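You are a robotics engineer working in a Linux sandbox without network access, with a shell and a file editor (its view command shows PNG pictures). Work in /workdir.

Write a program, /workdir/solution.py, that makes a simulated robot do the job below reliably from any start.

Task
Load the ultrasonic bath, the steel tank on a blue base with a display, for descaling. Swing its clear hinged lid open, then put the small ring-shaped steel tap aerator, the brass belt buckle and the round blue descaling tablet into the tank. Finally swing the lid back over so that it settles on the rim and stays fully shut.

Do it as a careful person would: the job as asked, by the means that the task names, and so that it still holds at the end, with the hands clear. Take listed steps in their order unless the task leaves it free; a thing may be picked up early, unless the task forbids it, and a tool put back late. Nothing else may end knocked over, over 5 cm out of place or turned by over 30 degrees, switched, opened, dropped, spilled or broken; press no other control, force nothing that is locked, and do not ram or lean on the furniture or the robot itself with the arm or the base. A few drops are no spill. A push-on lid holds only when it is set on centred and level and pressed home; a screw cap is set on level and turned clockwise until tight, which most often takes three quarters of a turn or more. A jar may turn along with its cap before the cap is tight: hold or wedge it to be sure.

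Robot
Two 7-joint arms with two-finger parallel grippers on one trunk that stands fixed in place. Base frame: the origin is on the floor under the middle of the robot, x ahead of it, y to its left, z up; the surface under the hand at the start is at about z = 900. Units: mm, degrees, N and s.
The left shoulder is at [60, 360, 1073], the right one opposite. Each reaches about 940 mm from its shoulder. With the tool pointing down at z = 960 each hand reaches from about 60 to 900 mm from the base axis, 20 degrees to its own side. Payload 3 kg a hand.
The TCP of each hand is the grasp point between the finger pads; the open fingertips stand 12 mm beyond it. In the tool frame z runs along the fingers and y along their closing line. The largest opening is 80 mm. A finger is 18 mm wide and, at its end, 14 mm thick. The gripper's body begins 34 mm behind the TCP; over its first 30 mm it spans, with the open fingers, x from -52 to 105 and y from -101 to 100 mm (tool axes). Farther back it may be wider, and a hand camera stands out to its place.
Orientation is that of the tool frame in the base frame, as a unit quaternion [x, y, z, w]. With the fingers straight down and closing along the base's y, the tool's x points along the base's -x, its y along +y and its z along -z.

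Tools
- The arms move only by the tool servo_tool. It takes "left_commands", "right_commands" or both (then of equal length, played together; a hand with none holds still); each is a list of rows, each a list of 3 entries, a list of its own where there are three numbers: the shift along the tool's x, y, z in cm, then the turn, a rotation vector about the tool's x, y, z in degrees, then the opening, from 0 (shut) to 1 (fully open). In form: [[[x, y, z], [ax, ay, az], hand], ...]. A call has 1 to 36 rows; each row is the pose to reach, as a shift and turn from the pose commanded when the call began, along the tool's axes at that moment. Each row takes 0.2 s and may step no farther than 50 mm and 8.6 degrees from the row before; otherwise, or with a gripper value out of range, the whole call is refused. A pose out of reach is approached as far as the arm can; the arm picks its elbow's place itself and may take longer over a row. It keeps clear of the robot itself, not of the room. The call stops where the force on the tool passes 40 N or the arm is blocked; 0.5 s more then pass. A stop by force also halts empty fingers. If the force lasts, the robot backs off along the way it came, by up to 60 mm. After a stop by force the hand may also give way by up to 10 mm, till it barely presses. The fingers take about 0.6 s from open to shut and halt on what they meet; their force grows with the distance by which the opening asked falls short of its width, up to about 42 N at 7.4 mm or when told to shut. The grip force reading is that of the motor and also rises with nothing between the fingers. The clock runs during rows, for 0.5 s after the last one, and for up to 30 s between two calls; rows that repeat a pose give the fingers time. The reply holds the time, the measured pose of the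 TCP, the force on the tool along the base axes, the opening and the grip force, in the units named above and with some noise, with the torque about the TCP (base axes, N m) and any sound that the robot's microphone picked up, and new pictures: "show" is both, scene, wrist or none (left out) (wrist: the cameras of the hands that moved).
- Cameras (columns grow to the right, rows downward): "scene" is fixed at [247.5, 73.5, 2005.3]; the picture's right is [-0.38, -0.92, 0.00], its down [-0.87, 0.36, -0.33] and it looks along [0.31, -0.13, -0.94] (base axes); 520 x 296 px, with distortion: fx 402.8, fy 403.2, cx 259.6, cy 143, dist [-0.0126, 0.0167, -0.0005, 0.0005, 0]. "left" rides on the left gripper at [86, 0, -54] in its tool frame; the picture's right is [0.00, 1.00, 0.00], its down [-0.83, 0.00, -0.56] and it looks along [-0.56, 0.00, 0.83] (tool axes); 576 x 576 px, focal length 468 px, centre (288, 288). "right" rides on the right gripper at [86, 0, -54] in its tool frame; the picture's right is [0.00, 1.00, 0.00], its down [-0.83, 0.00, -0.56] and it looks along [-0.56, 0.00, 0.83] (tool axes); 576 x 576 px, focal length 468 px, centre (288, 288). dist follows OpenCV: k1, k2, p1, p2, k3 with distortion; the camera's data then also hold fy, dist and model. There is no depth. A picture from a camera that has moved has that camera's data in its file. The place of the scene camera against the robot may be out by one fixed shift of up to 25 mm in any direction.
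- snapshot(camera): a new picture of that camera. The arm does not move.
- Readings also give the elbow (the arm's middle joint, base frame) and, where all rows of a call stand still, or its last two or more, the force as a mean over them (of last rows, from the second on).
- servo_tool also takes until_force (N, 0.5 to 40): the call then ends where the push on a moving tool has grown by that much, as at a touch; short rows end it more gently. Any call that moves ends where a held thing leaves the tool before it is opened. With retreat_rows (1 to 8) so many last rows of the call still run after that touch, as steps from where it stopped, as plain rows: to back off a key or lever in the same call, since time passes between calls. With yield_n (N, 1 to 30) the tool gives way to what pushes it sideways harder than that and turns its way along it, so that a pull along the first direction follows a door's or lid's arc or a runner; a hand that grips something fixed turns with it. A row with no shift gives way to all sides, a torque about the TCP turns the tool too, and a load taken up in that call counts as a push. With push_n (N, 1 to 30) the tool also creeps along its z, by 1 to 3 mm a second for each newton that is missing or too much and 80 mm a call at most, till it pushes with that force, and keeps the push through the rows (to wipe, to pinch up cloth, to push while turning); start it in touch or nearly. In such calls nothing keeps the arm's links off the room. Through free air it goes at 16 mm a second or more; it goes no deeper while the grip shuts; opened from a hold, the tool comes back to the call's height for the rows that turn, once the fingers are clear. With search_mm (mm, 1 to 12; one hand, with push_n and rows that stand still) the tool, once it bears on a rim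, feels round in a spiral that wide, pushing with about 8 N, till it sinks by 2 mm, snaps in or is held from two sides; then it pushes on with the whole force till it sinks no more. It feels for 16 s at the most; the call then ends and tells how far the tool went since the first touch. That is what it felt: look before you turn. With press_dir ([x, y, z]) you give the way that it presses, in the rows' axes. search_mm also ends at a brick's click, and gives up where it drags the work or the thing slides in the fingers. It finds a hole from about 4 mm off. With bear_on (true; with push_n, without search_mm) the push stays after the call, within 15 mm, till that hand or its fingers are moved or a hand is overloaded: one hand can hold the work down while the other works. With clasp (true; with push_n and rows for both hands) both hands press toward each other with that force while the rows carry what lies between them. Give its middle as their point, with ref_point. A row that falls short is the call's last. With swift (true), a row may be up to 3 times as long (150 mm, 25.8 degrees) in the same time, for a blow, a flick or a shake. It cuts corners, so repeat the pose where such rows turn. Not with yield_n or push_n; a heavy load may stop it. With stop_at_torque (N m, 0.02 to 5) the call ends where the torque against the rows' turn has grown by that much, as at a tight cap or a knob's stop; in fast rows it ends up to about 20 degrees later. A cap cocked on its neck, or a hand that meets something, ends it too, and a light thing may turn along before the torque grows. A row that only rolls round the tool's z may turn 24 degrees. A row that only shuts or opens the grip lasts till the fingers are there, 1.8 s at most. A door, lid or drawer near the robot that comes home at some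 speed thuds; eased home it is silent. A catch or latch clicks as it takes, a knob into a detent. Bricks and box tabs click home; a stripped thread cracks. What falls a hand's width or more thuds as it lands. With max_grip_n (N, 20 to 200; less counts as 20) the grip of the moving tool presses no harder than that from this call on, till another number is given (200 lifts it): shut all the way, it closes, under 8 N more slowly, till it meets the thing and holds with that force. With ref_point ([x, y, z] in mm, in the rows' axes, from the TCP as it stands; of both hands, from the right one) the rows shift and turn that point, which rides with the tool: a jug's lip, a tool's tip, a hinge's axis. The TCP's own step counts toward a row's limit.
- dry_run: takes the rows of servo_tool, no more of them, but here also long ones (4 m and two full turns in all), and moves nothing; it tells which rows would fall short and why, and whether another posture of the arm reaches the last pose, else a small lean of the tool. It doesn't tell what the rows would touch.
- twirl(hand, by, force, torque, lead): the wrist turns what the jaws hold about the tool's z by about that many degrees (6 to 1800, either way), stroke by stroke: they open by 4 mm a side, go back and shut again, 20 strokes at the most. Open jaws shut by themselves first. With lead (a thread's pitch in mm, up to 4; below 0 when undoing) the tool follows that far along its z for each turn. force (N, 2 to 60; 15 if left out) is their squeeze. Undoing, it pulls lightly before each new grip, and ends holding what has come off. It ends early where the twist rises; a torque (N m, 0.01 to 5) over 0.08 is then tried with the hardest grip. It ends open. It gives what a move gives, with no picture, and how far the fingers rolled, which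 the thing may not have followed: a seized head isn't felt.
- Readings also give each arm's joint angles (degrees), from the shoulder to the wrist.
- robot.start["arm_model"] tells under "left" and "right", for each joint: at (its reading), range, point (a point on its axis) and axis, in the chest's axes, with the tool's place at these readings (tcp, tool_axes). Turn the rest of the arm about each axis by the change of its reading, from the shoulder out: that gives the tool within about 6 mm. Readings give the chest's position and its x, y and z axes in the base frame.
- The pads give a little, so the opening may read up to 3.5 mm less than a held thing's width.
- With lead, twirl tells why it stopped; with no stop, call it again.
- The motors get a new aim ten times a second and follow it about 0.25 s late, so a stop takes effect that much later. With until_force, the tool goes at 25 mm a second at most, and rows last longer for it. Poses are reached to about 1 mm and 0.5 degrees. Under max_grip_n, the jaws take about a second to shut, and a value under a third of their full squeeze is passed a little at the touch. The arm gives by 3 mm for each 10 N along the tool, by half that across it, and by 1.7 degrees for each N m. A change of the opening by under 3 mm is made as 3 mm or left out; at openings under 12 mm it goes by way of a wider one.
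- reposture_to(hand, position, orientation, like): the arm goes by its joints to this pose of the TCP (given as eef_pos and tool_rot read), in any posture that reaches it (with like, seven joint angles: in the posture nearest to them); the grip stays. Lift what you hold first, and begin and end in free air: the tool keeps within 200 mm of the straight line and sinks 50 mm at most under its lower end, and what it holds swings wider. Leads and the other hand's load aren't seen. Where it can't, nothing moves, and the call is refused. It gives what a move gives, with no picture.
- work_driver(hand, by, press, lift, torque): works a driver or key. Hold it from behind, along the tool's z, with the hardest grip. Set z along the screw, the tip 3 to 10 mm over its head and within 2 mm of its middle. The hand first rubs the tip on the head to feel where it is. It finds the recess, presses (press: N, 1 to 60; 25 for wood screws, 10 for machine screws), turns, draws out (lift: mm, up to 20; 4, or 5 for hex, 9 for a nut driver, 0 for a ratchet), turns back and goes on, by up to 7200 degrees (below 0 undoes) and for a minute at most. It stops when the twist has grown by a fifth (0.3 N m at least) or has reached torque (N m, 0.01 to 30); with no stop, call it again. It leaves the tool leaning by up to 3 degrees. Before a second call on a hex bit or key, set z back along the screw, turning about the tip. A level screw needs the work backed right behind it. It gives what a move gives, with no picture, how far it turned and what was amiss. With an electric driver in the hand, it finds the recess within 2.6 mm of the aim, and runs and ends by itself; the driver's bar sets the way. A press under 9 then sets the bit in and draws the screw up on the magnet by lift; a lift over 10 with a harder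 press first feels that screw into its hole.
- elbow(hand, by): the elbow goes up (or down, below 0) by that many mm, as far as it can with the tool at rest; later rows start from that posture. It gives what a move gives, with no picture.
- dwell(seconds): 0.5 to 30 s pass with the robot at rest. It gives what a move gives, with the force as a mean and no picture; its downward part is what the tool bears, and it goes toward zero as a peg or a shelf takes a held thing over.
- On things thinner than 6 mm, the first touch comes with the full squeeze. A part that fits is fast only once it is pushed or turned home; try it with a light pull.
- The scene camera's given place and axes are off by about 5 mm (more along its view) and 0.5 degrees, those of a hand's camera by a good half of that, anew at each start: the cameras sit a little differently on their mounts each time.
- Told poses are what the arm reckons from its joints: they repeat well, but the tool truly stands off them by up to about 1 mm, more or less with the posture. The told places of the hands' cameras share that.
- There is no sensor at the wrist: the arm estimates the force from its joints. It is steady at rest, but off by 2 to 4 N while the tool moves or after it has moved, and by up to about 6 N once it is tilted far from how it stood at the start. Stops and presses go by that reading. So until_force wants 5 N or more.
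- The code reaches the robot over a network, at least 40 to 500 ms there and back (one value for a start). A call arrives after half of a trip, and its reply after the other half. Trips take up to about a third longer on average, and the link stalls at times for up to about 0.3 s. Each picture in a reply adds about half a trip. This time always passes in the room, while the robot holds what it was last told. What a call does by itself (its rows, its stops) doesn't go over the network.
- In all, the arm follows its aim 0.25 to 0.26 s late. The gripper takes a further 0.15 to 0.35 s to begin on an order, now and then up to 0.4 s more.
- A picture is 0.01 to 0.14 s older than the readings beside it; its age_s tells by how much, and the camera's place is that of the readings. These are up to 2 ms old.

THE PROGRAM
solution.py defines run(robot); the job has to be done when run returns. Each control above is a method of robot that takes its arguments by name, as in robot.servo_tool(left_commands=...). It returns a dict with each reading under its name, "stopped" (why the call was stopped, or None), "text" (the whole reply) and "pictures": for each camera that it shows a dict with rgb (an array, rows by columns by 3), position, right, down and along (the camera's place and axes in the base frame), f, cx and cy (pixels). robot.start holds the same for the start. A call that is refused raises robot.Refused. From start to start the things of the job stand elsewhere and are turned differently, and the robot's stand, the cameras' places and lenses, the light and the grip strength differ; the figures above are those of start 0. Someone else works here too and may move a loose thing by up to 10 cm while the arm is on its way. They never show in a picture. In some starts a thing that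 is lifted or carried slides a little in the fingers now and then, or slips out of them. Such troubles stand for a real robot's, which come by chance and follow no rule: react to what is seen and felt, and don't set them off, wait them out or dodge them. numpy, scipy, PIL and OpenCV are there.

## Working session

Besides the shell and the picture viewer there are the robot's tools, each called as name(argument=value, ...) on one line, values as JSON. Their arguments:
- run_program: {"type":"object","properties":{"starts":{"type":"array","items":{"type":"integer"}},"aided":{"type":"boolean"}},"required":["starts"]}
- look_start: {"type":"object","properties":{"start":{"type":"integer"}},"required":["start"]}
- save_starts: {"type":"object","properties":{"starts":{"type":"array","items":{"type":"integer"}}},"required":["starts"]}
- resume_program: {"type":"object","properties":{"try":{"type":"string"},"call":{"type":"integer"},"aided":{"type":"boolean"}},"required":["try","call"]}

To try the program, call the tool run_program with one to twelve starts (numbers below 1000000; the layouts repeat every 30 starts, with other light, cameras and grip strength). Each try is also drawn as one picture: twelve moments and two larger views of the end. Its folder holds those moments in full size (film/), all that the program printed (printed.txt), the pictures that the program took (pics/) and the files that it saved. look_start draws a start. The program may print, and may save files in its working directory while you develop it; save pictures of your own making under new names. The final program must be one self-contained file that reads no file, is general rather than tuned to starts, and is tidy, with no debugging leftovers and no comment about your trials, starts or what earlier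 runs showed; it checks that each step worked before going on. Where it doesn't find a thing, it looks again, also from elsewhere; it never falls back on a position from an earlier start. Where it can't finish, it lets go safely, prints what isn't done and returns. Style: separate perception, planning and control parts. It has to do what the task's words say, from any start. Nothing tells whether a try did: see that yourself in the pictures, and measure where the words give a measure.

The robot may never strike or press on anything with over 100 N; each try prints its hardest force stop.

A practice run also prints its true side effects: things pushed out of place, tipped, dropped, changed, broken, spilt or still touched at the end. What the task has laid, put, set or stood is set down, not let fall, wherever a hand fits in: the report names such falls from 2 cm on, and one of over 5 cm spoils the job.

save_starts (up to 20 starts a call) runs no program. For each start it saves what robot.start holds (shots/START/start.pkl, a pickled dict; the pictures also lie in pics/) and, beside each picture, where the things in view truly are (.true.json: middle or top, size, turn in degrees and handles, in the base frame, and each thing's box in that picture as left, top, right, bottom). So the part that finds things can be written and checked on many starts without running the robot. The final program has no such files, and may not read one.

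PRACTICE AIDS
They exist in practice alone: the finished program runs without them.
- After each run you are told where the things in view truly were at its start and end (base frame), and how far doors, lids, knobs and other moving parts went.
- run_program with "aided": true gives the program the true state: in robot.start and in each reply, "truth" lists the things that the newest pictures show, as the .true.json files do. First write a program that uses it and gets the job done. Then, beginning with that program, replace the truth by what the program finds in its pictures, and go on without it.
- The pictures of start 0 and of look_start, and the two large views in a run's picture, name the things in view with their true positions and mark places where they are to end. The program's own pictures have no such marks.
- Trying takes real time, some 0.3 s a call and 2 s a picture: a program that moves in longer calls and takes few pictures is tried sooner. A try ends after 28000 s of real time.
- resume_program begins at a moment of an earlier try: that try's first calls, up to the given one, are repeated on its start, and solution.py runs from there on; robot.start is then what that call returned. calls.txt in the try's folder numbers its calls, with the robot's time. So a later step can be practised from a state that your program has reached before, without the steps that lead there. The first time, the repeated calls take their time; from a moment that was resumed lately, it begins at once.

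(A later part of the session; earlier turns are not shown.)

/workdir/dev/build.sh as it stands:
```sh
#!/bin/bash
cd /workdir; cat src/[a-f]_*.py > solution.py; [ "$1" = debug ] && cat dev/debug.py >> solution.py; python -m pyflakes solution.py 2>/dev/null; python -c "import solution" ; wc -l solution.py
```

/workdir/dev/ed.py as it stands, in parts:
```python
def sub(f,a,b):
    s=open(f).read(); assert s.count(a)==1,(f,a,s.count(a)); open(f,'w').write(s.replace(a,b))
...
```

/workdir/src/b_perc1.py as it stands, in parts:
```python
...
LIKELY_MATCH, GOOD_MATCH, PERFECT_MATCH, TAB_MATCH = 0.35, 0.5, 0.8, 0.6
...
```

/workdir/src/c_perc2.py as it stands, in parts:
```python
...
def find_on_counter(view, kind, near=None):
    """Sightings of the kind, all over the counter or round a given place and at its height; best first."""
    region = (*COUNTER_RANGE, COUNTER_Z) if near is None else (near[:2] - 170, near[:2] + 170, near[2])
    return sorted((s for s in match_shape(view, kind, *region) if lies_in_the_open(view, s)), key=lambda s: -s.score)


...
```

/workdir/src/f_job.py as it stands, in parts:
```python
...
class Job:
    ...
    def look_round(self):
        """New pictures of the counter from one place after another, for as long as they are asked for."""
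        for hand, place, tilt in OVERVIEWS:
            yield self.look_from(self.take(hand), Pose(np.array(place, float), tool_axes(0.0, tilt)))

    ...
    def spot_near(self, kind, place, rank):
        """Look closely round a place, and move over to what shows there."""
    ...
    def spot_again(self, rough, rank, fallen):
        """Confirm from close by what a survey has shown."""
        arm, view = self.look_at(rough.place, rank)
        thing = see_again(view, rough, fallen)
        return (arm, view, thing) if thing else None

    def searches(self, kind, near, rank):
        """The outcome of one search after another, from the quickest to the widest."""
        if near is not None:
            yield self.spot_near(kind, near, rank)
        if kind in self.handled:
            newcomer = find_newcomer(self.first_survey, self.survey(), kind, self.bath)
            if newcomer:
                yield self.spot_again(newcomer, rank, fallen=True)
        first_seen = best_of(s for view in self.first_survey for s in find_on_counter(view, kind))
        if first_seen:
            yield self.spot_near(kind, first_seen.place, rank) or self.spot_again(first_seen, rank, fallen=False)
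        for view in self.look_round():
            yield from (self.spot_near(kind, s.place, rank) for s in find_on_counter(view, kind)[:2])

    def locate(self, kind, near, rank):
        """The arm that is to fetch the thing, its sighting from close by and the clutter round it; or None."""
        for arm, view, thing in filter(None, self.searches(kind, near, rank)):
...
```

```bash
cd /workdir && cat src/a_head.py src/c_perc2.py
```

```text
"""Load the ultrasonic bath: open its lid, put three things in, and shut the lid again.

Parts: geometry (the known shapes), perception (pictures to places), planning (places to
hand poses), control (poses to motions) and the job that strings them together.
Units are mm, degrees and N, in the robot's base frame unless stated otherwise.
"""
import contextlib
import itertools
import math
from dataclasses import dataclass

import cv2
import numpy as np
from scipy.spatial.transform import Rotation


# ======================================================================================
# Geometry
# ======================================================================================

COUNTER_Z = 900.0
COUNTER_RANGE = (180.0, -620.0), (1050.0, 620.0)
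SIDES = {'left': 1.0, 'right': -1.0}
UP = np.array([0.0, 0.0, 1.0])
TOOL_DOWN = np.diag([-1.0, 1.0, -1.0])

# The hand, in its tool frame. The camera's axes are its right, down and viewing directions.
FULL_OPENING = 80.0
TIP_BEYOND_TCP = 12.0
CAMERA_PLACE = np.array([86.0, 0.0, -54.0])
CAMERA_AXES = np.array([[0.0, 1.0, 0.0], [-0.827, 0.0, -0.562], [-0.562, 0.0, 0.827]])
PAD_OUTLINE = np.array([
    (9.1, 49.5, -6.4), (8.9, 49.5, 7.7), (8.6, 49.5, 9.3), (6.3, 40.3, 11.0),
    (2.3, 40.3, 11.7), (2.0, 40.3, 9.7), (-2.0, 40.0, 11.0), (-5.5, 40.0, 10.7),
    (-7.7, 40.0, 8.3), (-8.4, 40.0, 5.0), (-4.8, 40.0, 0.5), (-8.8, 40.3, 0.5),
    (-8.7, 40.3, -6.0), (-8.8, 48.6, -6.3), (8.7, 48.6, -6.1)])

# The bath, in its own frame: origin on the counter under the tank's middle, x to the hinge.
TANK_FLOOR, TANK_RIM = 54.0, 136.0
TANK_INSIDE, TANK_OUTSIDE, TANK_CORNER = (66.0, 92.0), (70.0, 96.0), 21.0
BASE_MIDDLE, BASE_HALF, BASE_TOP = (-14.0, 0.0), (100.0, 105.0), 50.0
PANEL_X, PANEL_Z = -97.0, 46.0
HINGE = np.array([76.0, 0.0, 146.0])
OPEN_LID_MIDDLE, OPEN_LID_HALF, OPEN_LID_TOP = (98.0, 0.0), (30.0, 103.0), 320.0
LID_STOP = 105.0

# The tab on the lid's front edge, from the hinge with the lid shut.
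TAB_WIDTH = 60.0
TAB_GRIP = np.array([-165.0, 0.0, -4.0])
TAB_CORNERS = np.array(list(itertools.product((-173.0, -146.0), (-29.5, 29.5), (-7.0, -0.5))))


def turn(axis, degrees):
    return Rotation.from_euler(axis, degrees, degrees=True).as_matrix()


def tool_axes(yaw=0.0, tilt=0.0, roll=0.0):
    """A tool pointing down, its fingers rolled to the left, tilted ahead, then yawed."""
    return turn('z', yaw) @ turn('y', -tilt) @ turn('x', roll) @ TOOL_DOWN


def grid(*axes):
    return np.stack(np.meshgrid(*axes, indexing='ij'), -1).reshape(-1, len(axes))


def outline_points(corners, spacing=1.0):
    """Points along a closed polygon, and the direction of the polygon at each."""
    corners, points, directions = np.asarray(corners, float), [], []
    for a, b in zip(corners, np.roll(corners, -1, 0)):
        count = max(1, round(np.linalg.norm(b - a) / spacing))
        points += [a + (b - a) * (k + 0.5) / count for k in range(count)]
        directions += [(b - a) / np.linalg.norm(b - a)] * count
    return np.array(points), np.array(directions)


def circle(radius):
    angles = np.radians(np.arange(0, 360, 10))
    return radius * np.column_stack([np.cos(angles), np.sin(angles)])


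def rounded_square(half, corner):
    arcs = circle(corner) @ turn('z', 5.0)[:2, :2]
    return arcs + np.sign(arcs) * (half - corner)


def at_height(points, z):
    points = np.asarray(points, float)[..., :2]
    return np.concatenate([points, np.full(points.shape[:-1] + (1,), z)], -1)


@dataclass
class Pose:
    position: np.ndarray
    axes: np.ndarray

    def at_height(self, z):
        return Pose(at_height(self.position, z), self.axes)

    def backed(self, distance):
        return Pose(self.position - distance * self.axes[:, 2], self.axes)


@dataclass
class Bath:
    x: float
    y: float
    yaw: float

    @property
    def origin(self):
        return np.array([self.x, self.y, COUNTER_Z])

    def to_base(self, points):
        return np.asarray(points, float) @ turn('z', self.yaw).T + self.origin

    def to_own(self, points):
        return (np.asarray(points, float) - self.origin) @ turn('z', self.yaw)

    def covers(self, point):
        """Whether the point lies within the base's outline or behind it, as far back as the open lid."""
        x, y, _ = self.to_own(point)
        return BASE_MIDDLE[0] - BASE_HALF[0] < x < OPEN_LID_MIDDLE[0] + OPEN_LID_HALF[0] and abs(y) < BASE_HALF[1]

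    def place(self, pose):
        """A pose given in the bath's frame, in the base frame."""
        return Pose(self.to_base(pose.position), turn('z', self.yaw) @ pose.axes)

    def on_lid(self, points, angle):
        """Points given from the hinge with the lid shut, in the base frame at this lid angle."""
        return self.to_base(HINGE + np.asarray(points) @ turn('y', angle).T)

    def lid_angle(self, tab):
        """The lid's angle when its tab is gripped at this place."""
        x, _, z = self.to_own(tab) - HINGE
        return math.degrees(math.atan2(z, -x) - math.atan2(TAB_GRIP[2], -TAB_GRIP[0]))


@dataclass(eq=False)
class Kind:
    """What one of the things looks like from above, and how it is gripped."""
    name: str
    footprint: np.ndarray   # polygon round the whole thing
    height: float
    lines: list             # points and directions of each line that shows as an edge
    lines_z: float
    line_blur: float
    sure_match: float       # a fit of its lines that needs no second opinion
    grips: dict             # its width between the fingers, by the hand's turn against it
    tip_gap: float = 3.5    # fingertips over the counter while gripping; at 0 they feel for it
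    grip_force: float = 30.0
    yaws: range = range(1)  # the turns that look different
    windows: tuple = ()     # places where the ground shows through it
    blue: bool = False

    @property
    def widths(self):
        return set(self.grips.values())

    @property
    def radius(self):
        return float(np.linalg.norm(self.footprint, axis=1).max())


def quarter_circles(radius):
    return list(zip(*(np.array_split(a, 4) for a in outline_points(circle(radius)))))


def bars(*ends):
    return [outline_points(pair, 2.0) for pair in ends]


AERATOR = Kind(
    name='tap aerator', footprint=circle(12.0), height=16.0,
    lines=quarter_circles(11.2), lines_z=16.0, line_blur=1.0, sure_match=0.68,
    grips=dict.fromkeys(range(0, 90, 15), 24.0))
BUCKLE = Kind(
    name='belt buckle', footprint=rounded_square(25.0, 13.0), height=10.0,
    lines=bars(*[[(-16, y), (16, y)] for y in (-22, 0, 22)], *[[(x, -18), (x, 18)] for x in (-20.5, 20.5)]),
    lines_z=4.0, line_blur=1.5, sure_match=0.6, yaws=range(0, 180, 10), windows=((0, -11), (0, 11)),
    grips={0: 48.0, 32: 60.0, 45: 60.0, 58: 60.0}, tip_gap=0.0, grip_force=40.0)
TABLET = Kind(
    name='descaling tablet', footprint=circle(19.0), height=16.0,
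    lines=quarter_circles(18.5), lines_z=12.0, line_blur=1.0, sure_match=0.68, blue=True,
    grips=dict.fromkeys(range(0, 90, 15), 38.0))
KINDS = (AERATOR, BUCKLE, TABLET)


@dataclass
class Sighting:
    kind: Kind
    place: np.ndarray       # the middle of its foot
    yaw: float
    score: float

    def to_base(self, points, z=0.0):
        return self.place + at_height(points, z) @ turn('z', self.yaw).T


@dataclass
class Grasp:
    pose: Pose
    width: float


def measure_lid(view, bath):
    """The lid's angle, from the outline of its dark tab; None where the tab isn't seen."""
    red = cv2.GaussianBlur(view.log[..., 0], (0, 0), 1.0)
    angles, scores = np.arange(-3.0, LID_STOP + 4.0, 0.25), []
    for angle in angles:
        corners = bath.on_lid(TAB_CORNERS, angle)
        hull = cv2.convexHull(view.project(corners).clip(-300, 900).astype(np.float32))[:, 0]
        if len(hull) < 3 or not view.sees(corners.mean(0)):
            scores.append(0.0)
            continue
        edge, along = outline_points(hull, 4.0)
        outward = along[:, ::-1] * [1, -1] * view.focal / np.linalg.norm(corners.mean(0) - view.origin)
        reach = np.array([1.0, 2.0, 3.5])[:, None, None] * outward
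        contrast = (sample(red, edge + reach) - sample(red, edge - reach)) * sample(view.clear, edge + reach)
        scores.append(np.tanh(contrast / 0.25).mean())
    return float(angles[np.argmax(scores)]) if max(scores) > TAB_MATCH else None


def edge_field(view, plan, blur):
    """Each plan point's edge as a vector at twice its angle, of length near 1 where it is distinct."""
    colours = view.read(view.log, plan.points)
    gray = colours.mean(-1)
    slopes = [gradient(c, 0.8) for c in [gray] + [2.0 * (colours[..., k] - gray) for k in range(3)]]
    doubled = sum(np.dstack([s[..., 1] ** 2 - s[..., 0] ** 2, 2 * s[..., 0] * s[..., 1]]) for s in slopes)
    energy = sum((s ** 2).sum(-1) for s in slopes)
    doubled, energy = (cv2.GaussianBlur(a, (0, 0), blur) for a in (doubled, energy))
    seen = cv2.erode(view.sees(plan.points).astype(np.uint8), np.ones((7, 7)))
    return doubled * (seen / (energy + 0.025 ** 2))[..., None]


def doubled_normals(along):
    """What the edge field holds on lines that run in these directions."""
    x, y = along[..., 0], along[..., 1]
    return np.stack([y * y - x * x, -2 * x * y], -1)


def correlate_lines(edges, kind, yaw):
    """How well the edges fit the kind's lines on average, with the thing at each plan point."""
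    points, along = (np.vstack(parts) @ turn('z', yaw)[:2, :2].T for parts in zip(*kind.lines))
    half = int(np.abs(points).max()) + 2
    kernel = np.zeros((2 * half + 1, 2 * half + 1, 2), np.float32)
    np.add.at(kernel, tuple((np.round(points).astype(int) + half).T), doubled_normals(along) / len(points))
    return sum(cv2.filter2D(edges[..., k], -1, kernel[..., k]) for k in range(2))


def fit_lines(edges, plan, kind, guess):
    """Refine a place and yaw. The score, up to 1, is high only where every line is there."""
    def score(poses):
        turns = turn('z', poses[:, 2:])[:, :2, :2].transpose(0, 2, 1)
        fits = [(sample(edges, plan.pixels(points @ turns + poses[:, None, :2]))
                 * doubled_normals(along @ turns)).sum(-1).mean(-1) for points, along in kind.lines]
        return (np.mean(fits, 0) + np.min(fits, 0)) / 2
    return climb(score, guess, (1.0, 1.0, 2.0 if len(kind.yaws) > 1 else 0.0), 2)


def match_shape(view, kind, low, high, z):
    """The places in this range, on a surface at height z, that show the kind's lines and colour."""
    plan = Plan(low, high, z + kind.lines_z, 1.0)
    edges = edge_field(view, plan, kind.line_blur)
    fits = np.array([correlate_lines(edges, kind, yaw) for yaw in kind.yaws])
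    best = fits.max(0)
    found = []
    for row, column in np.argwhere((best == cv2.dilate(best, np.ones((25, 25)))) & (best > LIKELY_MATCH)):
        guess = (*plan.place(row, column), kind.yaws[fits[:, row, column].argmax()])
        (x, y, yaw), score = fit_lines(edges, plan, kind, guess)
        found.append(Sighting(kind, np.array([x, y, z]), yaw, score))
    return [s for s in found if s.score > GOOD_MATCH and has_its_colour(view, s)]


def best_of(sightings):
    return max(sightings, key=lambda s: s.score, default=None)


def warmth(view, points):
    """How much redder than blue the picture is at these points."""
    colours = view.read(view.log, points)
    return colours[..., 0] - colours[..., 2]


def has_its_colour(view, sighting):
    """Bright light bleaches the pale blue, so next to none is asked of a near perfect outline."""
    middle = sighting.to_base(circle(8.0), sighting.kind.lines_z)
    warmest = 0.1 if sighting.score > PERFECT_MATCH else -0.08
    return not sighting.kind.blue or np.median(warmth(view, middle)) < warmest


def lies_in_the_open(view, sighting):
    """Whether the light, warm colour of wood or cloth surrounds it, and no window shows anything dark and cold."""
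    def light_and_warm(outline):
        points = sighting.to_base(outline)
        return view.read(view.gray, points) > np.percentile(view.gray, 75) - 0.8, warmth(view, points) > 0.15

    around = np.logical_and(*light_and_warm(circle(sighting.kind.radius + 12)))
    windows = [np.logical_or(*light_and_warm(circle(5.0) + middle)) for middle in sighting.kind.windows]
    return all(part.mean() > 0.5 for part in [around, *windows])


def find_on_counter(view, kind, near=None):
    """Sightings of the kind, all over the counter or round a given place and at its height; best first."""
    region = (*COUNTER_RANGE, COUNTER_Z) if near is None else (near[:2] - 170, near[:2] + 170, near[2])
    return sorted((s for s in match_shape(view, kind, *region) if lies_in_the_open(view, s)), key=lambda s: -s.score)


def triangulate(first_view, first, second_view, second):
    """The first sighting, moved to the height at which both pictures agree on its place."""
    rays = [s.place + s.kind.lines_z * UP - view.origin for view, s in ((first_view, first), (second_view, second))]
    first_slope, second_slope = (ray / ray[2] for ray in rays)
    parallax = first_slope - second_slope
    rise = (second.place - first.place) @ parallax / (parallax @ parallax)
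    place = first.place + rise * first_slope
    on_counter = place[2] < COUNTER_Z + 7.0
    return Sighting(first.kind, at_height(place, COUNTER_Z) if on_counter else place, first.yaw, first.score)


def sharpness(view, plan):
    colours = cv2.split(view.read(view.log, plan.points))
    return np.max([np.linalg.norm(gradient(colour, 0.8), axis=-1) for colour in colours], 0)


def fresh_patches(before, after, kind):
    """Rough sightings: patches of the kind's size whose edges an earlier picture from the same place lacks."""
    plan = Plan(*COUNTER_RANGE, COUNTER_Z + kind.lines_z, 1.0)
    seen = cv2.erode((before.sees(plan.points) & after.sees(plan.points)).astype(np.uint8), np.ones((9, 9)))
    fresh = sharpness(after, plan) - 1.5 * cv2.dilate(sharpness(before, plan), np.ones((3, 3))) > 0.05
    fresh = cv2.morphologyEx(seen * fresh, cv2.MORPH_CLOSE, np.ones((5, 5)))
    for contour in cv2.findContours(fresh, cv2.RETR_EXTERNAL, cv2.CHAIN_APPROX_NONE)[0]:
        (column, row), sides, angle = cv2.minAreaRect(contour)
        fit = 1.0 - np.abs(np.divide(sides, np.ptp(kind.footprint) + 4.0) - 1.0).max()
        patch = Sighting(kind, at_height(plan.place(row, column), COUNTER_Z), -angle, fit)
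        if fit > 0.6 and after.sees(patch.to_base(circle(kind.radius + 8.0), kind.lines_z)).all():
            yield patch


def find_newcomer(earlier, later, kind, bath):
    """What has turned up outside the bath between two surveys, however it lies; or None."""
    patches = (patch for before, after in zip(earlier, later) for patch in fresh_patches(before, after, kind))
    return best_of(patch for patch in patches if not bath.covers(patch.place))


def centre_on_edges(view, thing):
    """The sighting moved to the middle of the nearest patch of edges of its size; None without one."""
    plan = Plan(thing.place[:2] - 80, thing.place[:2] + 80, thing.place[2] + 0.7 * thing.kind.height, 1.0)
    steps = np.arange(-50.0, 51.0)
    beyond = np.hypot(*np.meshgrid(steps, steps)) - thing.kind.radius - 3.5
    inside, around = beyond < 0.0, (beyond >= 0.0) & (beyond < 12.0)
    edges = np.tanh((sharpness(view, plan) / 0.12) ** 2)
    contrast = cv2.filter2D(edges, -1, inside / inside.sum() - around / around.sum())
    contrast[np.linalg.norm(plan.points[..., :2] - thing.place[:2], axis=-1) > 18.0] = 0.0
    place = plan.place(*np.unravel_index(contrast.argmax(), contrast.shape))
    sighting = Sighting(thing.kind, at_height(place, thing.place[2]), thing.yaw, float(contrast.max()))
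    return sighting if sighting.score > 0.15 else None


def see_again(view, thing, fallen):
    """A new sighting close to an earlier one; or None. A fallen thing may not show its usual outline."""
    kind = thing.kind
    found = match_shape(view, kind, thing.place[:2] - 90, thing.place[:2] + 90, thing.place[2])
    best = best_of(s for s in found if np.linalg.norm(s.place - thing.place) < kind.radius + 10.0)
    return centre_on_edges(view, thing) if fallen and (best is None or best.score < kind.sure_match) else best


def find_in_tank(view, bath):
    """What is seen on the tank's floor, by kind. Where two kinds fit one place, the better fit has it."""
    middle, found = bath.origin[:2], {}
    matches = [s for kind in KINDS for s in match_shape(view, kind, middle - 130, middle + 130, COUNTER_Z + TANK_FLOOR)]
    for match in sorted(matches, key=lambda s: -s.score):
        inside = (np.abs(bath.to_own(match.place)[:2]) < np.subtract(TANK_INSIDE, 6)).all()
        if inside and all(np.linalg.norm(match.place - other.place) > 12.0 for other in found.values()):
            found.setdefault(match.kind, match)
    return found


def still_there(before, after):
    """Whether two sightings show the same thing in the same place."""
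    turned = abs((after.yaw - before.yaw + 45) % 90 - 45)
    return np.linalg.norm(after.place - before.place) < 6.0 and turned < 8.0


class Clutter:
    """Where the counter round a thing is not bare wood."""

    def __init__(self, view, thing):
        self.plan = Plan(thing.place[:2] - 170, thing.place[:2] + 170, COUNTER_Z, 1.0)
        red, green, blue = view.read(cv2.GaussianBlur(view.log, (0, 0), 1.5), self.plan.points).transpose(2, 0, 1)
        wood = (np.abs(red - green - 0.18) < 0.13) & (np.abs(green - blue - 0.25) < 0.2)
        edgy = np.linalg.norm(edge_field(view, self.plan, 1.5), axis=-1) > 0.75
        taken = ((edgy | ~wood) & view.sees(self.plan.points)).astype(np.uint8)
        foot, top = (thing.to_base(thing.kind.footprint, z) for z in (0.0, thing.kind.height))
        behind = view.origin + (top - view.origin) * (COUNTER_Z - view.origin[2]) / (top[0, 2] - view.origin[2])
        own = cv2.convexHull(self.plan.pixels(np.vstack([foot, behind])).astype(np.int32))
        cv2.fillConvexPoly(taken, own, 0)
        cv2.polylines(taken, [own], True, 0, 11)
        self.taken = cv2.GaussianBlur(taken.astype(np.float32), (0, 0), 3.0)

    def under(self, points):
        return sample(self.taken, self.plan.pixels(points))
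```

```bash
cd /workdir && cat src/b_perc1.py src/e_ctrl.py; cat dev/drop.py dev/debug.py dev/sum.py dev/ed.py
```

```text
# ======================================================================================
# Perception
# ======================================================================================

LIKELY_MATCH, GOOD_MATCH, PERFECT_MATCH, TAB_MATCH = 0.35, 0.5, 0.8, 0.6


class View:
    """A hand camera's picture with the camera's place, corrected by its measured mount."""

    def __init__(self, picture, tcp, mount):
        self.rgb = np.ascontiguousarray(picture['rgb'], np.uint8)
        self.focal = float(picture['f'])
        self.centre = np.array([picture['cx'], picture['cy']]) - 0.5
        told = np.array([picture['right'], picture['down'], picture['along']], float)
        tool = told.T @ CAMERA_AXES
        self.origin = np.asarray(tcp) + tool @ CAMERA_PLACE + mount[:3] @ told
        self.axes = turn('z', mount[3]) @ told
        self.log = np.log(self.rgb.astype(np.float32) + 8.0)
        self.gray = np.log(self.rgb.astype(np.float32).mean(-1) + 8.0)
        self.clear = np.zeros(self.gray.shape, np.float32)
        self.clear[2:-2, 2:-2] = 1.0
        self.clear[400:, :150] = self.clear[400:, -150:] = 0.0

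    def project(self, points):
        local = (np.asarray(points, float) - self.origin) @ self.axes.T
        return self.centre + self.focal * local[..., :2] / np.maximum(local[..., 2:], 1.0)

    def read(self, image, points):
        return sample(image, self.project(points))

    def sees(self, points):
        return self.read(self.clear, points) > 0.99


class Plan:
    """A level grid of points at one height, for looking at a picture as if from above."""

    def __init__(self, low, high, z, step):
        self.low, self.step = np.array(low, float), step
        xs, ys = (np.arange(low[k], high[k], step) for k in range(2))
        self.points = grid(xs, ys, [z]).reshape(len(xs), len(ys), 3)

    def place(self, row, column):
        return self.low + self.step * np.array([row, column])

    def pixels(self, points):
        return (points[..., :2] - self.low)[..., ::-1] / self.step


def sample(image, pixels):
    """The image's values at these pixels, of any array shape; zero outside the picture."""
    flat = np.clip(pixels.reshape(-1, 2), -9, 9999).astype(np.float32)
    padded = np.pad(flat, ((0, -len(flat) % 1024), (0, 0))).reshape(-1, 1024, 2)
    values = cv2.remap(image, padded, None, cv2.INTER_LINEAR)
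    return values.reshape(-1, *image.shape[2:])[:len(flat)].reshape(pixels.shape[:-1] + image.shape[2:])


def gradient(image, sigma):
    smooth = cv2.GaussianBlur(image, (0, 0), sigma)
    return np.stack([cv2.Sobel(smooth, cv2.CV_32F, 1, 0), cv2.Sobel(smooth, cv2.CV_32F, 0, 1)], -1) / 8


def climb(score, start, steps, rounds=4):
    """Maximise score (of an array of parameter rows) on ever finer grids round start."""
    best, steps = np.array(start, float), np.array(steps, float)
    offsets = grid(*[(-1, 0, 1)] * len(best))
    for _ in range(rounds):
        for _ in range(6):
            trials = best + offsets * steps
            values = score(trials)
            best = trials[np.argmax(values)]
            if not offsets[np.argmax(values)].any():
                break
        steps = steps / 2
    return best, float(values.max())


def measure_mount(picture):
    """The camera's offset on the hand (shift along its axes, roll), from the open pads' outline.

    Returns the offset and how well the outline fits, from 0 to 1."""
    gray = np.log(picture['rgb'].astype(np.float32).mean(-1) + 8.0)
    centre = np.array([picture['cx'], picture['cy']]) - 0.5
    points, normals = [], []
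    for side in (1, -1):
        on_pad, along = outline_points((PAD_OUTLINE * [1, side, 1] - CAMERA_PLACE) @ CAMERA_AXES.T, 1.0)
        way = along[:, :2] * on_pad[:, 2:] - on_pad[:, :2] * along[:, 2:]
        points.append(on_pad)
        normals.append(side * way[:, ::-1] * [-1, 1] / np.linalg.norm(way, axis=1, keepdims=True))
    points, normals = np.vstack(points), np.vstack(normals)

    def scorer(sigma):
        slope = gradient(gray, sigma)

        def score(mounts):
            local = points - mounts[:, None, :3]
            flat = (local[..., 0] + 1j * local[..., 1]) / local[..., 2] * np.exp(1j * np.radians(mounts[:, 3:]))
            pixels = centre + picture['f'] * np.stack([flat.real, flat.imag], -1)
            return np.tanh((sample(slope, pixels) * normals).sum(-1) * sigma / 0.2).mean(-1)
        return score

    shifts = np.arange(-9.0, 9.1, 1.0)
    trials = grid(shifts, shifts, np.arange(-8.0, 8.1, 2.0), [0.0])
    rough, _ = climb(scorer(3.0), trials[np.argmax(scorer(3.0)(trials))], (0.5, 0.5, 1.0, 0.4), 2)
    return climb(scorer(1.2), rough, (0.2, 0.2, 0.4, 0.2), 3)


def panel_pattern(x, y):
    """The brightness of the bath's control panel from above: two keys and a lit display."""
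    x, y = np.abs(x - PANEL_X), np.abs(y)
    value = np.zeros(x.shape, np.float32)
    value[(x < 10) & (y < 25)] = -0.7
    value[(x < 8) & (y < 19)] = 0.7
    value[(x < 10) & (np.abs(y - 70) < 12)] = 1.0
    return value, ((x < 15) & (y < 96)).astype(np.float32)


def find_bath(view, near=None):
    """The bath's place, from its control panel; None where that isn't seen."""
    if near is None:
        plan, yaws = Plan((300, -600), (1050, 600), COUNTER_Z + PANEL_Z, 3.0), np.arange(-40, 41, 5.0)
    else:
        middle = near.to_base((PANEL_X, 0, 0))[:2]
        plan, yaws = Plan(middle - 220, middle + 220, COUNTER_Z + PANEL_Z, 3.0), near.yaw + np.arange(-20, 21, 5.0)
    top = view.read(cv2.GaussianBlur(view.gray, (0, 0), 1.0), plan.points)
    blue = view.read(view.log[..., 2] - view.log[..., 0], plan.points)
    seen = view.sees(plan.points)
    best, guess = -1.0, None
    for yaw in yaws:
        half = np.abs(turn('z', yaw)[:2, :2]) @ (15, 96) // plan.step + 1
        offsets = grid(*[np.arange(-h, h + 1) * plan.step for h in half], [0.0]) @ turn('z', yaw)
        value, mask = (a.reshape((2 * half + 1).astype(int)) for a in panel_pattern(offsets[:, 0] + PANEL_X, offsets[:, 1]))
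        value, mask = (value - value[mask > 0].mean()) * mask, mask / mask.sum()
        spread = cv2.filter2D(top * top, -1, mask) - cv2.filter2D(top, -1, mask) ** 2
        match = cv2.filter2D(top, -1, value * mask) / np.sqrt((np.maximum(spread, 0) + 0.02) * (value ** 2 * mask).sum())
        match[(cv2.filter2D(seen.astype(np.float32), -1, mask) < 0.97) | (cv2.filter2D(blue, -1, mask) < 0)] = -1
        if match.max() > best:
            best, guess = match.max(), (*plan.place(*np.unravel_index(match.argmax(), match.shape)), yaw)
    return fit_panel(view, guess) if best > 0.45 else None


def fit_panel(view, guess):
    """Refine the panel's middle and yaw by the outlines of its keys and of its display."""
    points, normals = [], []
    for middle, half, sign in ((70, 11.5, 1), (-70, 11.5, 1), (0, 25, -1)):
        box = np.array([(-1, -1, 0), (1, -1, 0), (1, 1, 0), (-1, 1, 0)]) * (9.7, half, 0)
        edge, along = outline_points(box, 1.5)
        inward = np.cross(UP, along)
        height = 44.0 + 4.0 * (sign > 0) * (inward[:, 0] < 0.5)
        points.append(edge + (0, middle, 0) + np.outer(height, UP))
        normals.append(sign * inward)
    points, normals = np.vstack(points), np.vstack(normals)

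    def scorer(sigma):
        slope = gradient(view.gray, sigma)

        def score(poses):
            turns = turn('z', poses[:, 2:]).transpose(0, 2, 1)
            placed = points @ turns + at_height(poses, COUNTER_Z)[:, None]
            pixels = view.project(placed)
            across = view.project(placed + normals @ turns) - pixels
            across /= np.linalg.norm(across, axis=-1, keepdims=True)
            return np.tanh((sample(slope, pixels) * across).sum(-1) * sigma / 0.3).mean(-1)
        return score

    trials = guess + grid(np.arange(-6, 6.1, 1.5), np.arange(-4.5, 4.6, 1.5), np.arange(-7.5, 7.6, 1.5))
    rough, _ = climb(scorer(2.0), trials[np.argmax(scorer(2.0)(trials))], (1.0, 1.0, 1.0), 2)
    (x, y, yaw), _ = climb(scorer(1.0), rough, (0.5, 0.5, 0.5))
    middle = np.array([x, y, 0]) - turn('z', yaw) @ (PANEL_X, 0, 0)
    return Bath(float(middle[0]), float(middle[1]), float(yaw))



# ======================================================================================
# Control
# ======================================================================================

MAX_ROWS, ROW_TURN = 36, 7.0
STRAIGHT_ELBOW = 27.0


def subdivide(path, step):
    """The poses after the first along this path, at most one row's step and turn apart."""
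    poses = []
    for a, b in zip(path, path[1:]):
        shift, swing = b.position - a.position, Rotation.from_matrix(a.axes.T @ b.axes).as_rotvec()
        count = max(1, math.ceil(np.linalg.norm(shift) / step), math.ceil(np.degrees(np.linalg.norm(swing)) / ROW_TURN))
        poses += [Pose(a.position + shift * share, a.axes @ Rotation.from_rotvec(swing * share).as_matrix())
                  for share in np.arange(1, count + 1) / count]
    return poses


class Arm:
    """One arm with its gripper and its camera."""

    def __init__(self, robot, hand):
        self.robot, self.hand = robot, hand
        self.reading = robot.start
        self.opening = FULL_OPENING
        self.easy_posture = self.joints
        self.mounts = [measure_mount(robot.start['pictures'][hand])]

    @property
    def pose(self):
        return Pose(np.array(self.reading[f'{self.hand}_eef_pos'], float),
                    Rotation.from_quat(self.reading[f'{self.hand}_tool_rot']).as_matrix())

    @property
    def joints(self):
        return list(self.reading[f'{self.hand}_joint angles'])

    @property
    def width(self):
        return self.reading[f'{self.hand}_gripper_width']

    def rows(self, poses):
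        here = self.pose
        return [[((pose.position - here.position) @ here.axes / 10).tolist(),
                 Rotation.from_matrix(here.axes.T @ pose.axes).as_rotvec(degrees=True).tolist(),
                 min(1.0, self.opening / FULL_OPENING)] for pose in poses]

    def servo(self, rows, **options):
        self.reading = self.robot.servo_tool(**{f'{self.hand}_commands': rows}, **options)

    def can_follow(self, *path):
        reply = self.robot.dry_run(**{f'{self.hand}_commands': self.rows(path)})
        return f'{self.hand} hand would fall short' not in reply

    def move(self, *path, step=40.0, touch=None):
        """Follow the path, stopping at a push of touch newtons. True if the hand got to its end."""
        if self.joints[3] < STRAIGHT_ELBOW:
            self.bend_elbow()
        poses = subdivide([self.pose, *path], step)
        options = {} if touch is None else {'until_force': touch}
        for first in range(0, len(poses), MAX_ROWS - 1):
            part = poses[first:first + MAX_ROWS - 1]
            self.servo(self.rows(part + part[-1:]), **options)
            if self.reading['stopped'] or np.linalg.norm(self.pose.position - part[-1].position) > 6.0:
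                return False
        return True

    def stroke(self, shift, push):
        """Move by this shift, pressing lightly on what the fingertips touch."""
        here = self.pose
        self.servo(self.rows(subdivide([here, Pose(here.position + shift, here.axes)], 4.0)), push_n=push)

    def reposture(self, pose, like):
        with contextlib.suppress(self.robot.Refused):
            self.reading = self.robot.reposture_to(
                hand=self.hand, position=pose.position.tolist(),
                orientation=Rotation.from_matrix(pose.axes).as_quat().tolist(), like=like)

    def bend_elbow(self):
        """Rows can't draw back an arm that is stretched past its longest reach; its joints can."""
        bent = np.add(self.joints, (0, -20, 0, 40, 0, -20, 0))
        self.reposture(Pose(self.pose.position + (-20.0, 0.0, 0.0), self.pose.axes), bent.tolist())

    def set_fingers(self, opening, **options):
        self.opening = opening
        self.servo([[[0, 0, 0], [0, 0, 0], min(1.0, opening / FULL_OPENING)]] * 3, **options)

    def grip(self, force):
        self.set_fingers(0.0, max_grip_n=force)

    def holds(self, widths):
        return self.opening == 0.0 and min(widths) - 10.0 < self.width < max(widths) + 5.0

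    def look(self):
        picture = self.robot.snapshot(camera=self.hand)['pictures'][self.hand]
        if self.width > FULL_OPENING - 0.6 and len(self.mounts) < 4:
            self.mounts.append(measure_mount(picture))
        return View(picture, self.pose.position, max(self.mounts, key=lambda fit: fit[1])[0])

    def park(self):
        """Go out of the other arm's way, and unwind the joints if they have drifted far round."""
        goal = parked(self.hand)
        if np.linalg.norm(self.pose.position - goal.position) < 20.0:
            return
        self.move(goal)
        if abs(self.joints[0] - self.easy_posture[0]) > 60.0:
            self.reposture(goal, self.easy_posture)

# ---------------- forced drops
_carry = Job.carry; _dropped = set()
def _cd(self, arm, kind, *path, **o):
    if kind not in _dropped:
        _dropped.add(kind)
        rng = np.random.default_rng(int(abs(sum(arm.joints)) * 1000))
        poses = subdivide([arm.pose, *path], 30.0)
        k = int(rng.integers(min(4, len(poses) - 1), len(poses)))
        rows = arm.rows(poses[:k + 1])
        rows[-1][2] = (arm.width + 8) / 80
        arm.opening = arm.width + 8
        arm.servo(rows + [rows[-1]])
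        print("DROP", kind.name, arm.pose.position)
        arm.grip(30)
        raise Slipped
    return _carry(self, arm, kind, *path, **o)
Job.carry = _cd


# ---------------- debugging tail
import pickle as _pk, time as _time, inspect as _ins
np.set_printoptions(precision=1, suppress=True, linewidth=220)
_LOG = []; _print = print
def print(*a):
    s = ' '.join(map(str, a)); _LOG.append(s)
    if s[:3] in ('The', 'Not', 'Sto'): _print(s)
_T = {}; _VIEWS = []; _clock = [0]
_N = {'tap aerator': 'tap aerator', 'belt buckle': 'brass belt buckle', 'descaling tablet': 'descaling tablet'}
def _eul(R):
    y, t, r = Rotation.from_matrix(R @ TOOL_DOWN).as_euler('ZYX', degrees=True); return np.array([y, -t, r]).round()
def _note(r):
    for t in r.get('truth') or []: _T[t['name']] = t
def _who():
    return '<'.join(f.function for f in _ins.stack(0)[2:7] if not f.function.startswith(('_', '<')) and f.function not in ('move', 'servo', 'work', 'run'))
_servo = Arm.servo
def _s(self, rows, **o):
    _servo(self, rows, **o); r = self.reading; h = self.hand; _note(r); _clock[0] = r['time_s']
    extra = [l for l in r['text'].split('\n') if not l.startswith(('left_', 'right_', 'chest', 'time_s', 'left joints', 'right joints', 'truth'))]
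    print(f"  t{r['time_s']:.0f} {h[0]} {_who()} n{len(rows)} {self.pose.position} {_eul(self.pose.axes)} F{r[h+'_contact_force']} w{self.width} q{np.round(self.joints).astype(int)} el{r[h+'_elbow'][2]:.0f} {str(extra)[:230] if extra else ''}")
Arm.servo = _s
_look = Arm.look
def _l(self):
    snap = self.robot.snapshot
    class R:
        def snapshot(s, **k):
            r = snap(**k); _note(r); s.r = r; return r
    real, self.robot = self.robot, R()
    v = _look(self); pic = self.robot.r['pictures'][self.hand]; self.robot = real
    _VIEWS.append(dict(tag=_who(), hand=self.hand, pic=pic, tcp=self.pose.position, mount=max(self.mounts, key=lambda f: f[1])[0], truth=dict(_T), t=_clock[0]))
    print(f'  view {len(_VIEWS)-1}')
    return v
Arm.look = _l
_cf = Arm.can_follow
def _c(self, *p):
    ok = _cf(self, *p); print('  dry', ok, p[-1].position, _eul(p[-1].axes)); return ok
Arm.can_follow = _c
def _wrap(name, show):
    f = globals()[name]
    def g(*a, **k):
        t0 = _time.process_time(); r = f(*a, **k); print(f'{name} ({_time.process_time()-t0:.1f}s):', show(r, *a)); return r
    globals()[name] = g
def _sg(s): return s and f'{s.place} yaw{s.yaw:.0f} {s.score:.2f}'
def _tr(kind):
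    t = _T.get(_N[kind.name]); return t and (t['centre'], t['yaw'], t['tilt'])
_wrap('find_bath', lambda r, *a: (r and np.array([r.x, r.y, r.yaw]), _T.get('ultrasonic bath lid', {}).get('pivot')))
_wrap('measure_lid', lambda r, *a: (r, _T.get('ultrasonic bath lid', {}).get('now')))
_wrap('see_again', lambda r, v, t, *a: (_sg(r), _tr(t.kind)))
_wrap('find_newcomer', lambda r, a, b, k, c: (_sg(r), _tr(k)))
_wrap('triangulate', lambda r, *a: (_sg(r), _tr(r.kind)))
_wrap('find_on_counter', lambda r, v, k, *a: (k.name, [_sg(s) for s in r[:2]], _tr(k)))
_wrap('find_in_tank', lambda r, *a: [(k.name[:3], _sg(r.get(k)), _tr(k)) for k in KINDS if k in r or (_tr(k) and _tr(k)[0][2] > 940)])
_wrap('plan_drags', lambda r, *a: (len(r), r and (r[0][1].position - r[0][0].position, _eul(r[0][0].axes))))
_wrap('plan_grasps', lambda r, *a: (len(r), [(_eul(p.pose.axes), p.width) for p in r[:3]]))
_wrap('plan_deposits', lambda r, *a: (len(r), r and r[0].position))
_run = run
def run(robot):
    _note(robot.start)
    try: _run(robot)
    finally: _pk.dump(_VIEWS, open('views.pkl', 'wb')); open('log.txt', 'w').write('\n'.join(_LOG))
import sys,re,glob
# brief view of logs: events that are out of the ordinary
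for d in sorted(glob.glob(f'runs/{sys.argv[1]}_start*'),key=lambda s:int(s.split('start')[1])):
    try: L=open(d+'/log.txt').read().split('\n')
    except FileNotFoundError: print(d,'no log'); continue
    print('==',d[5:],len(L),'lines',sum(l.startswith('  view') for l in L),'views'); n=0
    for i,l in enumerate(L):
        usual='changed by as much' in l and (re.search(r' pick\S* n[678] ',l) or 'ease_lid' in l or re.search(r'carry<put_in_tank\S* n\d+ \[[^]]* 9[78]\d',l))
        odd=('heard' in l or 'left the tool' in l or 'out of reach' in l or 'blocked' in l or 'dry False' in l or l.startswith(('The ','Not','Sto')) and 'is loaded' not in l
             or ('stopped' in l and not usual) or (l.startswith('find_in_tank') and "', None, " in l) or ('plan_grasps' in l and '(0, ' in l) or 'plan_drags' in l or l.startswith('DROP'))
        if odd and n<8: n+=1; print('  ',i,re.sub(r' q\[[^]]*\] el\d+','',l)[:200])
def sub(f,a,b):
    s=open(f).read(); assert s.count(a)==1,(f,a,s.count(a)); open(f,'w').write(s.replace(a,b))
def between(f,a,b,new):
    s=open(f).read(); i=s.index(a); j=s.index(b,i) if b else len(s); open(f,'w').write(s[:i]+new+s[j:])
A,B,P,D,C,J=['src/'+n+'.py' for n in ('a_head','b_perc1','c_perc2','d_plan','e_ctrl','f_job')]
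```

```bash
cd /workdir && cat src/d_plan.py; cat dev/vw.py; cat dev/t24.py
```

```text
# ======================================================================================
# Planning
# ======================================================================================

SHOULDER = np.array([60.0, 360.0, 1073.0])
WRIST_BEHIND_TCP, WRIST_OFFSET, ARM_REACH = 207.0, 88.0, 714.0
TRAVEL_Z, ENTRY_Z, HOVER_Z = 1120.0, 1078.0, 985.0
PORCH_X = -70.0         # in the bath's frame; short of it, a hand turns freely beside the open lid
GRIP_PLAY, RELEASE_PLAY = 20.0, 8.0
LONGEST_FALL = 40.0
DRAG_LENGTH = 55.0
SHUT_TILT = 65.0        # of the hand at the shut lid's tab; the flatter, the less the tab has to pivot
TANK_SPOTS = {AERATOR: (-34, 52), BUCKLE: (-14, -40), TABLET: (4, 40)}

# Hand, place and tilt of the looks that cover the counter; the first three show most of it.
OVERVIEWS = (
    ('right', (430, -200, 1330), -12), ('left', (430, 170, 1330), -12), ('left', (460, 30, 1330), 3),
    ('left', (400, 60, 1250), -28), ('left', (600, 250, 1200), 0), ('left', (450, 430, 1280), -12),
    ('right', (400, -250, 1250), -28), ('right', (560, -220, 1250), 3), ('right', (450, -450, 1280), -12))


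def box_points(low, high, spacing=5.0):
    axes = [np.linspace(a, b, math.ceil((b - a) / spacing) + 1) for a, b in zip(low, high)]
    points = grid(*axes)
    return points[((points == low) | (points == high)).any(1)]


def hand_points(opening):
    """Points over the hand and the wrist, in the tool frame."""
    gap = opening / 2
    finger = np.vstack([box_points((-9, gap, -12), (9, gap + 14, 8)), box_points((-6, gap, 8), (6, gap + 14, 12)),
                        box_points((-10, gap, -34), (10, gap + 26, -12))])
    camera = outline_points([(102, 0, -55), (115, 0, -74), (91, 0, -89), (32, 0, -100), (78, 0, -70)], 5.0)[0]
    return np.vstack([
        finger, finger * (1, -1, 1), camera + (0, 14, 0), camera, camera - (0, 14, 0),
        box_points((-22, -101, -150), (22, 101, -34), 7.0), box_points((-52, -17, -88), (-22, 17, -44), 7.0),
        *(at_height(circle(48), z) for z in range(-210, -99, 22))])


def shoulder(hand):
    return SHOULDER * (1, SIDES[hand], 1)


def within_reach(hand, pose):
    way = pose.backed(WRIST_BEHIND_TCP).position - shoulder(hand)
    along = way @ pose.axes[:, 2]
    return math.hypot(along, math.sqrt(max(way @ way - along ** 2, 0)) - WRIST_OFFSET) <= ARM_REACH


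def leaned_into_reach(hand, pose):
    """The pose with the wrist leaned back toward the robot as far as its reach calls for."""
    leaned = [Pose(pose.position, turn('y', -tilt) @ pose.axes) for tilt in range(0, 41, 5)]
    return next((p for p in leaned if within_reach(hand, p)), leaned[-1])


def hands_by_nearness(*places):
    return sorted(SIDES, key=lambda hand: sum(np.linalg.norm(p - shoulder(hand)) for p in places))


def room_below(points, bath, margin, contents=()):
    """How far these points can sink before one comes within the margin of the open bath."""
    own = bath.to_own(points)

    def over(middle, half, grow, corner=0.0):
        beyond = np.abs(own[:, :2] - middle) - half + corner
        return np.linalg.norm(beyond.clip(0), axis=1) + beyond.max(1).clip(max=0) - corner < grow

    top = np.zeros(len(own))
    top[over(BASE_MIDDLE, BASE_HALF, margin)] = BASE_TOP + margin
    top[over((0, 0), TANK_OUTSIDE, margin, TANK_CORNER)] = TANK_RIM + margin / 2
    top[over((0, 0), TANK_INSIDE, -margin, TANK_CORNER)] = TANK_FLOOR
    top[over(OPEN_LID_MIDDLE, OPEN_LID_HALF, margin)] = OPEN_LID_TOP
    for thing in contents:
        above = np.linalg.norm(points[:, :2] - thing.place[:2], axis=1) < thing.kind.radius + margin
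        top[above] = top[above].clip(TANK_FLOOR + thing.kind.height)
    return float((own[:, 2] - top).min())


def touches(points, bath, margin):
    return room_below(points, bath, margin) < -1.5


def parked(hand):
    return Pose(np.array([390.0, 400.0 * SIDES[hand], 1250.0]), TOOL_DOWN)


def short_of_lid(bath, pose):
    """The pose at travelling height, drawn back to where the hand may turn."""
    x, y, _ = bath.to_own(pose.position)
    return Pose(at_height(bath.to_base((min(x, PORCH_X), y, 0)), TRAVEL_Z), pose.axes)


def look_at_thing(bath, place):
    return short_of_lid(bath, Pose(np.array([max(place[0] - 75, 270), place[1], 0]), TOOL_DOWN))


def looks_at_bath(bath):
    """A close look at the panel and the shut lid, and a wider one that takes in the open lid too."""
    return [Pose(bath.to_base((-165, 0, 235)), tool_axes(bath.yaw)),
            Pose(bath.to_base((-200, 0, 400)), tool_axes(bath.yaw, 14))]


def look_into_tank(bath, side):
    """From one side, so that the front wall hides none of the floor."""
    return Pose(bath.to_base((-50, 12 * side, 235)), tool_axes(bath.yaw - 85 * side))


def tab_pose(bath, angle, open_tilt):
    """The hand that pinches the tab by its two ends, between which the tab can pivot."""
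    tilt = SHUT_TILT + (open_tilt - SHUT_TILT) * angle / LID_STOP
    return Pose(bath.on_lid(TAB_GRIP, angle), tool_axes(bath.yaw, tilt)).backed(1.0)


def tab_arc(bath, start, end, open_tilt, step):
    angles = np.linspace(start, end, math.ceil(abs(end - start) / step) + 1)
    return [tab_pose(bath, angle, open_tilt) for angle in angles]


def plan_lid(bath):
    """The hand for the lid, and the least tilt with which it reaches the tab all along its arc."""
    hand = hands_by_nearness(bath.origin)[0]
    for tilt in range(50, 86, 5):
        if all(within_reach(hand, pose) for pose in tab_arc(bath, 0.0, LID_STOP, tilt, 15.0)):
            break
    return hand, tilt


def plan_grasps(hand, thing, bath, clutter):
    """Ways of gripping the thing that keep clear of the bath; those with the most room first."""
    kind = thing.kind
    middle = thing.place + (TIP_BEYOND_TCP + kind.tip_gap) * UP
    shapes = {width: hand_points(width + GRIP_PLAY) for width in kind.widths}
    ranked = []
    for (skew, width), quarter, tilt, off_centre in itertools.product(
            kind.grips.items(), range(4), (0, -10, 10, -20, 20), (0, -4, 4)):
        yaw = (thing.yaw + skew + 90 * quarter + 180) % 360 - 180
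        pose = Pose(middle + turn('z', yaw) @ (off_centre, 0, 0), tool_axes(yaw, tilt))
        points = pose.position + shapes[width] @ pose.axes.T
        if abs(yaw) > 135 or not within_reach(hand, pose) or touches(points, bath, 2.0):
            continue
        height, taken = points[:, 2] - thing.place[2], clutter.under(points)
        crowding = sum(weight * taken[height < limit].mean() for limit, weight in ((18, 100), (56, 25), (150, 5)))
        crowding += 40 * touches(points, bath, 7.0) + 3 * touches(points, bath, 15.0)
        awkwardness = 0.02 * abs(yaw) + 0.4 * abs(tilt) + 3 * abs(off_centre) + 0.8 * (width - min(kind.widths))
        ranked.append((crowding + awkwardness, Grasp(pose, width)))
    return best_first(ranked)


def plan_drags(hand, thing, bath, clutter):
    """Strokes of the shut fingertips on the thing's top that draw it onto bare counter; best first."""
    top = thing.place + (TIP_BEYOND_TCP + thing.kind.height) * UP
    shape, ranked = hand_points(0.0), []
    for shift in at_height(circle(DRAG_LENGTH)[::2], 0.0):
        track = np.vstack([thing.to_base(thing.kind.footprint) + share * shift for share in (0.3, 0.6, 1.0)])
        surroundings = thing.to_base(circle(thing.kind.radius + 15.0)) + shift
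        crowding = 100 * clutter.under(track).mean() + 50 * clutter.under(surroundings).mean()
        if touches(track, bath, 0.0) or crowding > 60.0:
            continue
        for yaw, tilt in itertools.product(range(-90, 91, 30), (0, -15, 15)):
            stroke = [Pose(place, tool_axes(yaw, tilt)) for place in (top, top + shift)]
            if all(within_reach(hand, p) and not touches(p.position + shape @ p.axes.T, bath, 5.0) for p in stroke):
                ranked.append((crowding + 0.02 * abs(yaw) + 0.4 * abs(tilt), stroke))
    return best_first(ranked)


def plan_deposits(hand, thing, grasp, bath, contents):
    """Poses, in the bath's frame, that bring the gripped thing down on a free part of the tank's floor.

    The hand is wider than the tank, so it dips in rolled to one side. Best first."""
    kind = thing.kind
    load = np.vstack([thing.to_base(kind.footprint, z) for z in (0.0, kind.height)])
    load = (load - grasp.pose.position) @ grasp.pose.axes
    shape = np.vstack([load, hand_points(grasp.width + RELEASE_PLAY)])
    ranked = []
    for x, y, roll, tilt, side in itertools.product(
            range(-34, 3, 9), range(30, 55, 6), range(15, 28, 3), (0, 6, 12, 20), (1, -1)):
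        own = Pose(np.array([x, side * y, 0.0]), tool_axes(0.0, tilt, side * roll))
        pose = bath.place(own)
        if not within_reach(hand, pose.at_height(ENTRY_Z)):
            continue
        own = own.at_height(-room_below(pose.position + shape @ pose.axes.T, bath, 3.0, contents))
        middle = own.position + own.axes @ load.mean(0)
        gaps = [math.dist(middle[:2], bath.to_own(other.place)[:2]) - kind.radius - other.kind.radius
                for other in contents]
        fall = middle[2] - kind.height / 2 - TANK_FLOOR
        if fall < LONGEST_FALL:
            astray = math.dist((x, side * y), TANK_SPOTS[kind])
            ranked.append((fall + sum(max(0, 8 - gap) for gap in gaps) + 0.1 * astray, own))
    return best_first(ranked)


def way_in(bath, deposit):
    """The path over the front wall, just clear of the rim, and down to a little over the deposit."""
    entry = bath.place(deposit).at_height(ENTRY_Z)
    before_wall = bath.to_base((-115.0, deposit.position[1], 0.0))
    return [Pose(at_height(before_wall, ENTRY_Z), entry.axes), entry,
            entry.at_height(COUNTER_Z + deposit.position[2] + 22.0)]


def best_first(ranked):
    return [choice for _, choice in sorted(ranked, key=lambda entry: entry[0])]


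def alike(a, b, degrees):
    swing = Rotation.from_matrix(a.axes.T @ b.axes).magnitude()
    return np.linalg.norm(a.position - b.position) < 8.0 and swing < math.radians(degrees)
import sys,pickle,cv2,numpy as np
# vw.py cols size run:idx,idx ...
cols,size=int(sys.argv[1]),int(sys.argv[2]); ims=[]
for a in sys.argv[3:]:
    run,idx=a.split(':'); V=pickle.load(open(f'runs/{run}/views.pkl','rb'))
    for i in idx.split(','):
        im=cv2.resize(np.ascontiguousarray(V[int(i)]['pic']['rgb'][::-1,::-1,::-1]),(size,size),interpolation=cv2.INTER_AREA)
        cv2.putText(im,f'{run} {i}',(3,size-6),0,.45,(0,0,255)); ims.append(im)
while len(ims)%cols: ims.append(np.zeros_like(ims[0]))
cv2.imwrite('view/m.jpg',np.vstack([np.hstack(ims[i:i+cols]) for i in range(0,len(ims),cols)]),[1,90])
import sys; sys.path.insert(0,'dev')
from t18 import *
from multiprocessing import Pool
def f(d):
    out=[]
    V=pickle.load(open(d+'/views.pkl','rb')); first={}
    for v in V[::-1]: first.update(v['truth'])
    idx=[i for i,v in enumerate(V) if 'look_round' in v['tag']]
    for i in idx[:2]+idx[5:11:2]:
        v=V[i]; w=View(v['pic'],v['tcp'],v['mount'])
        for k in KINDS:
            t=v['truth'].get(N[k.name]) or first[N[k.name]]
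            for s in find_on_counter(w,k):
                out.append((k.name,bool(np.linalg.norm(s.place[:2]-t['centre'][:2])<35),round(s.score,2),d[5:],i,str(s.place[:2].round())))
    return out
if __name__=='__main__':
    R=sum(Pool(2).map(f,sorted(glob.glob('runs/01[479]_*'))),[])
    for k in KINDS:
        print(k.name,'true',sorted(r[2] for r in R if r[0]==k.name and r[1])[:12])
        for r in sorted([r for r in R if r[0]==k.name and not r[1]],key=lambda r:-r[2])[:5]: print('   false',r[2:])
```

```bash
cd /workdir && python - <<'E'
import sys; sys.path.insert(0,'dev')
from ed import *
sub(J,"""            yield self.spot_near(kind, first_seen.place, rank) or self.spot_again(first_seen, rank, fallen=False)
        for view in self.look_round():
            yield from (self.spot_near(kind, s.place, rank) for s in find_on_counter(view, kind)[:2])
""","""            yield self.spot_near(kind, first_seen.place, rank)
        for view in self.look_round():
            yield from (self.spot_near(kind, s.place, rank) for s in find_on_counter(view, kind)[:2])
        if first_seen and first_seen.score > FAIR_MATCH:
            yield self.spot_again(first_seen, rank, fallen=False)
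""")
sub(B,"LIKELY_MATCH, GOOD_MATCH, PERFECT_MATCH, TAB_MATCH = 0.35, 0.5, 0.8, 0.6","LIKELY_MATCH, GOOD_MATCH, FAIR_MATCH, PERFECT_MATCH, TAB_MATCH = 0.35, 0.5, 0.58, 0.8, 0.6")
sub(B,"GOOD_MATCH, FAIR_MATCH, PERFECT","GOOD_MATCH, STRONG_MATCH, PERFECT")
sub(J,"FAIR_MATCH","STRONG_MATCH")
E
dev/build.sh debug
```

```text
1305 solution.py
```

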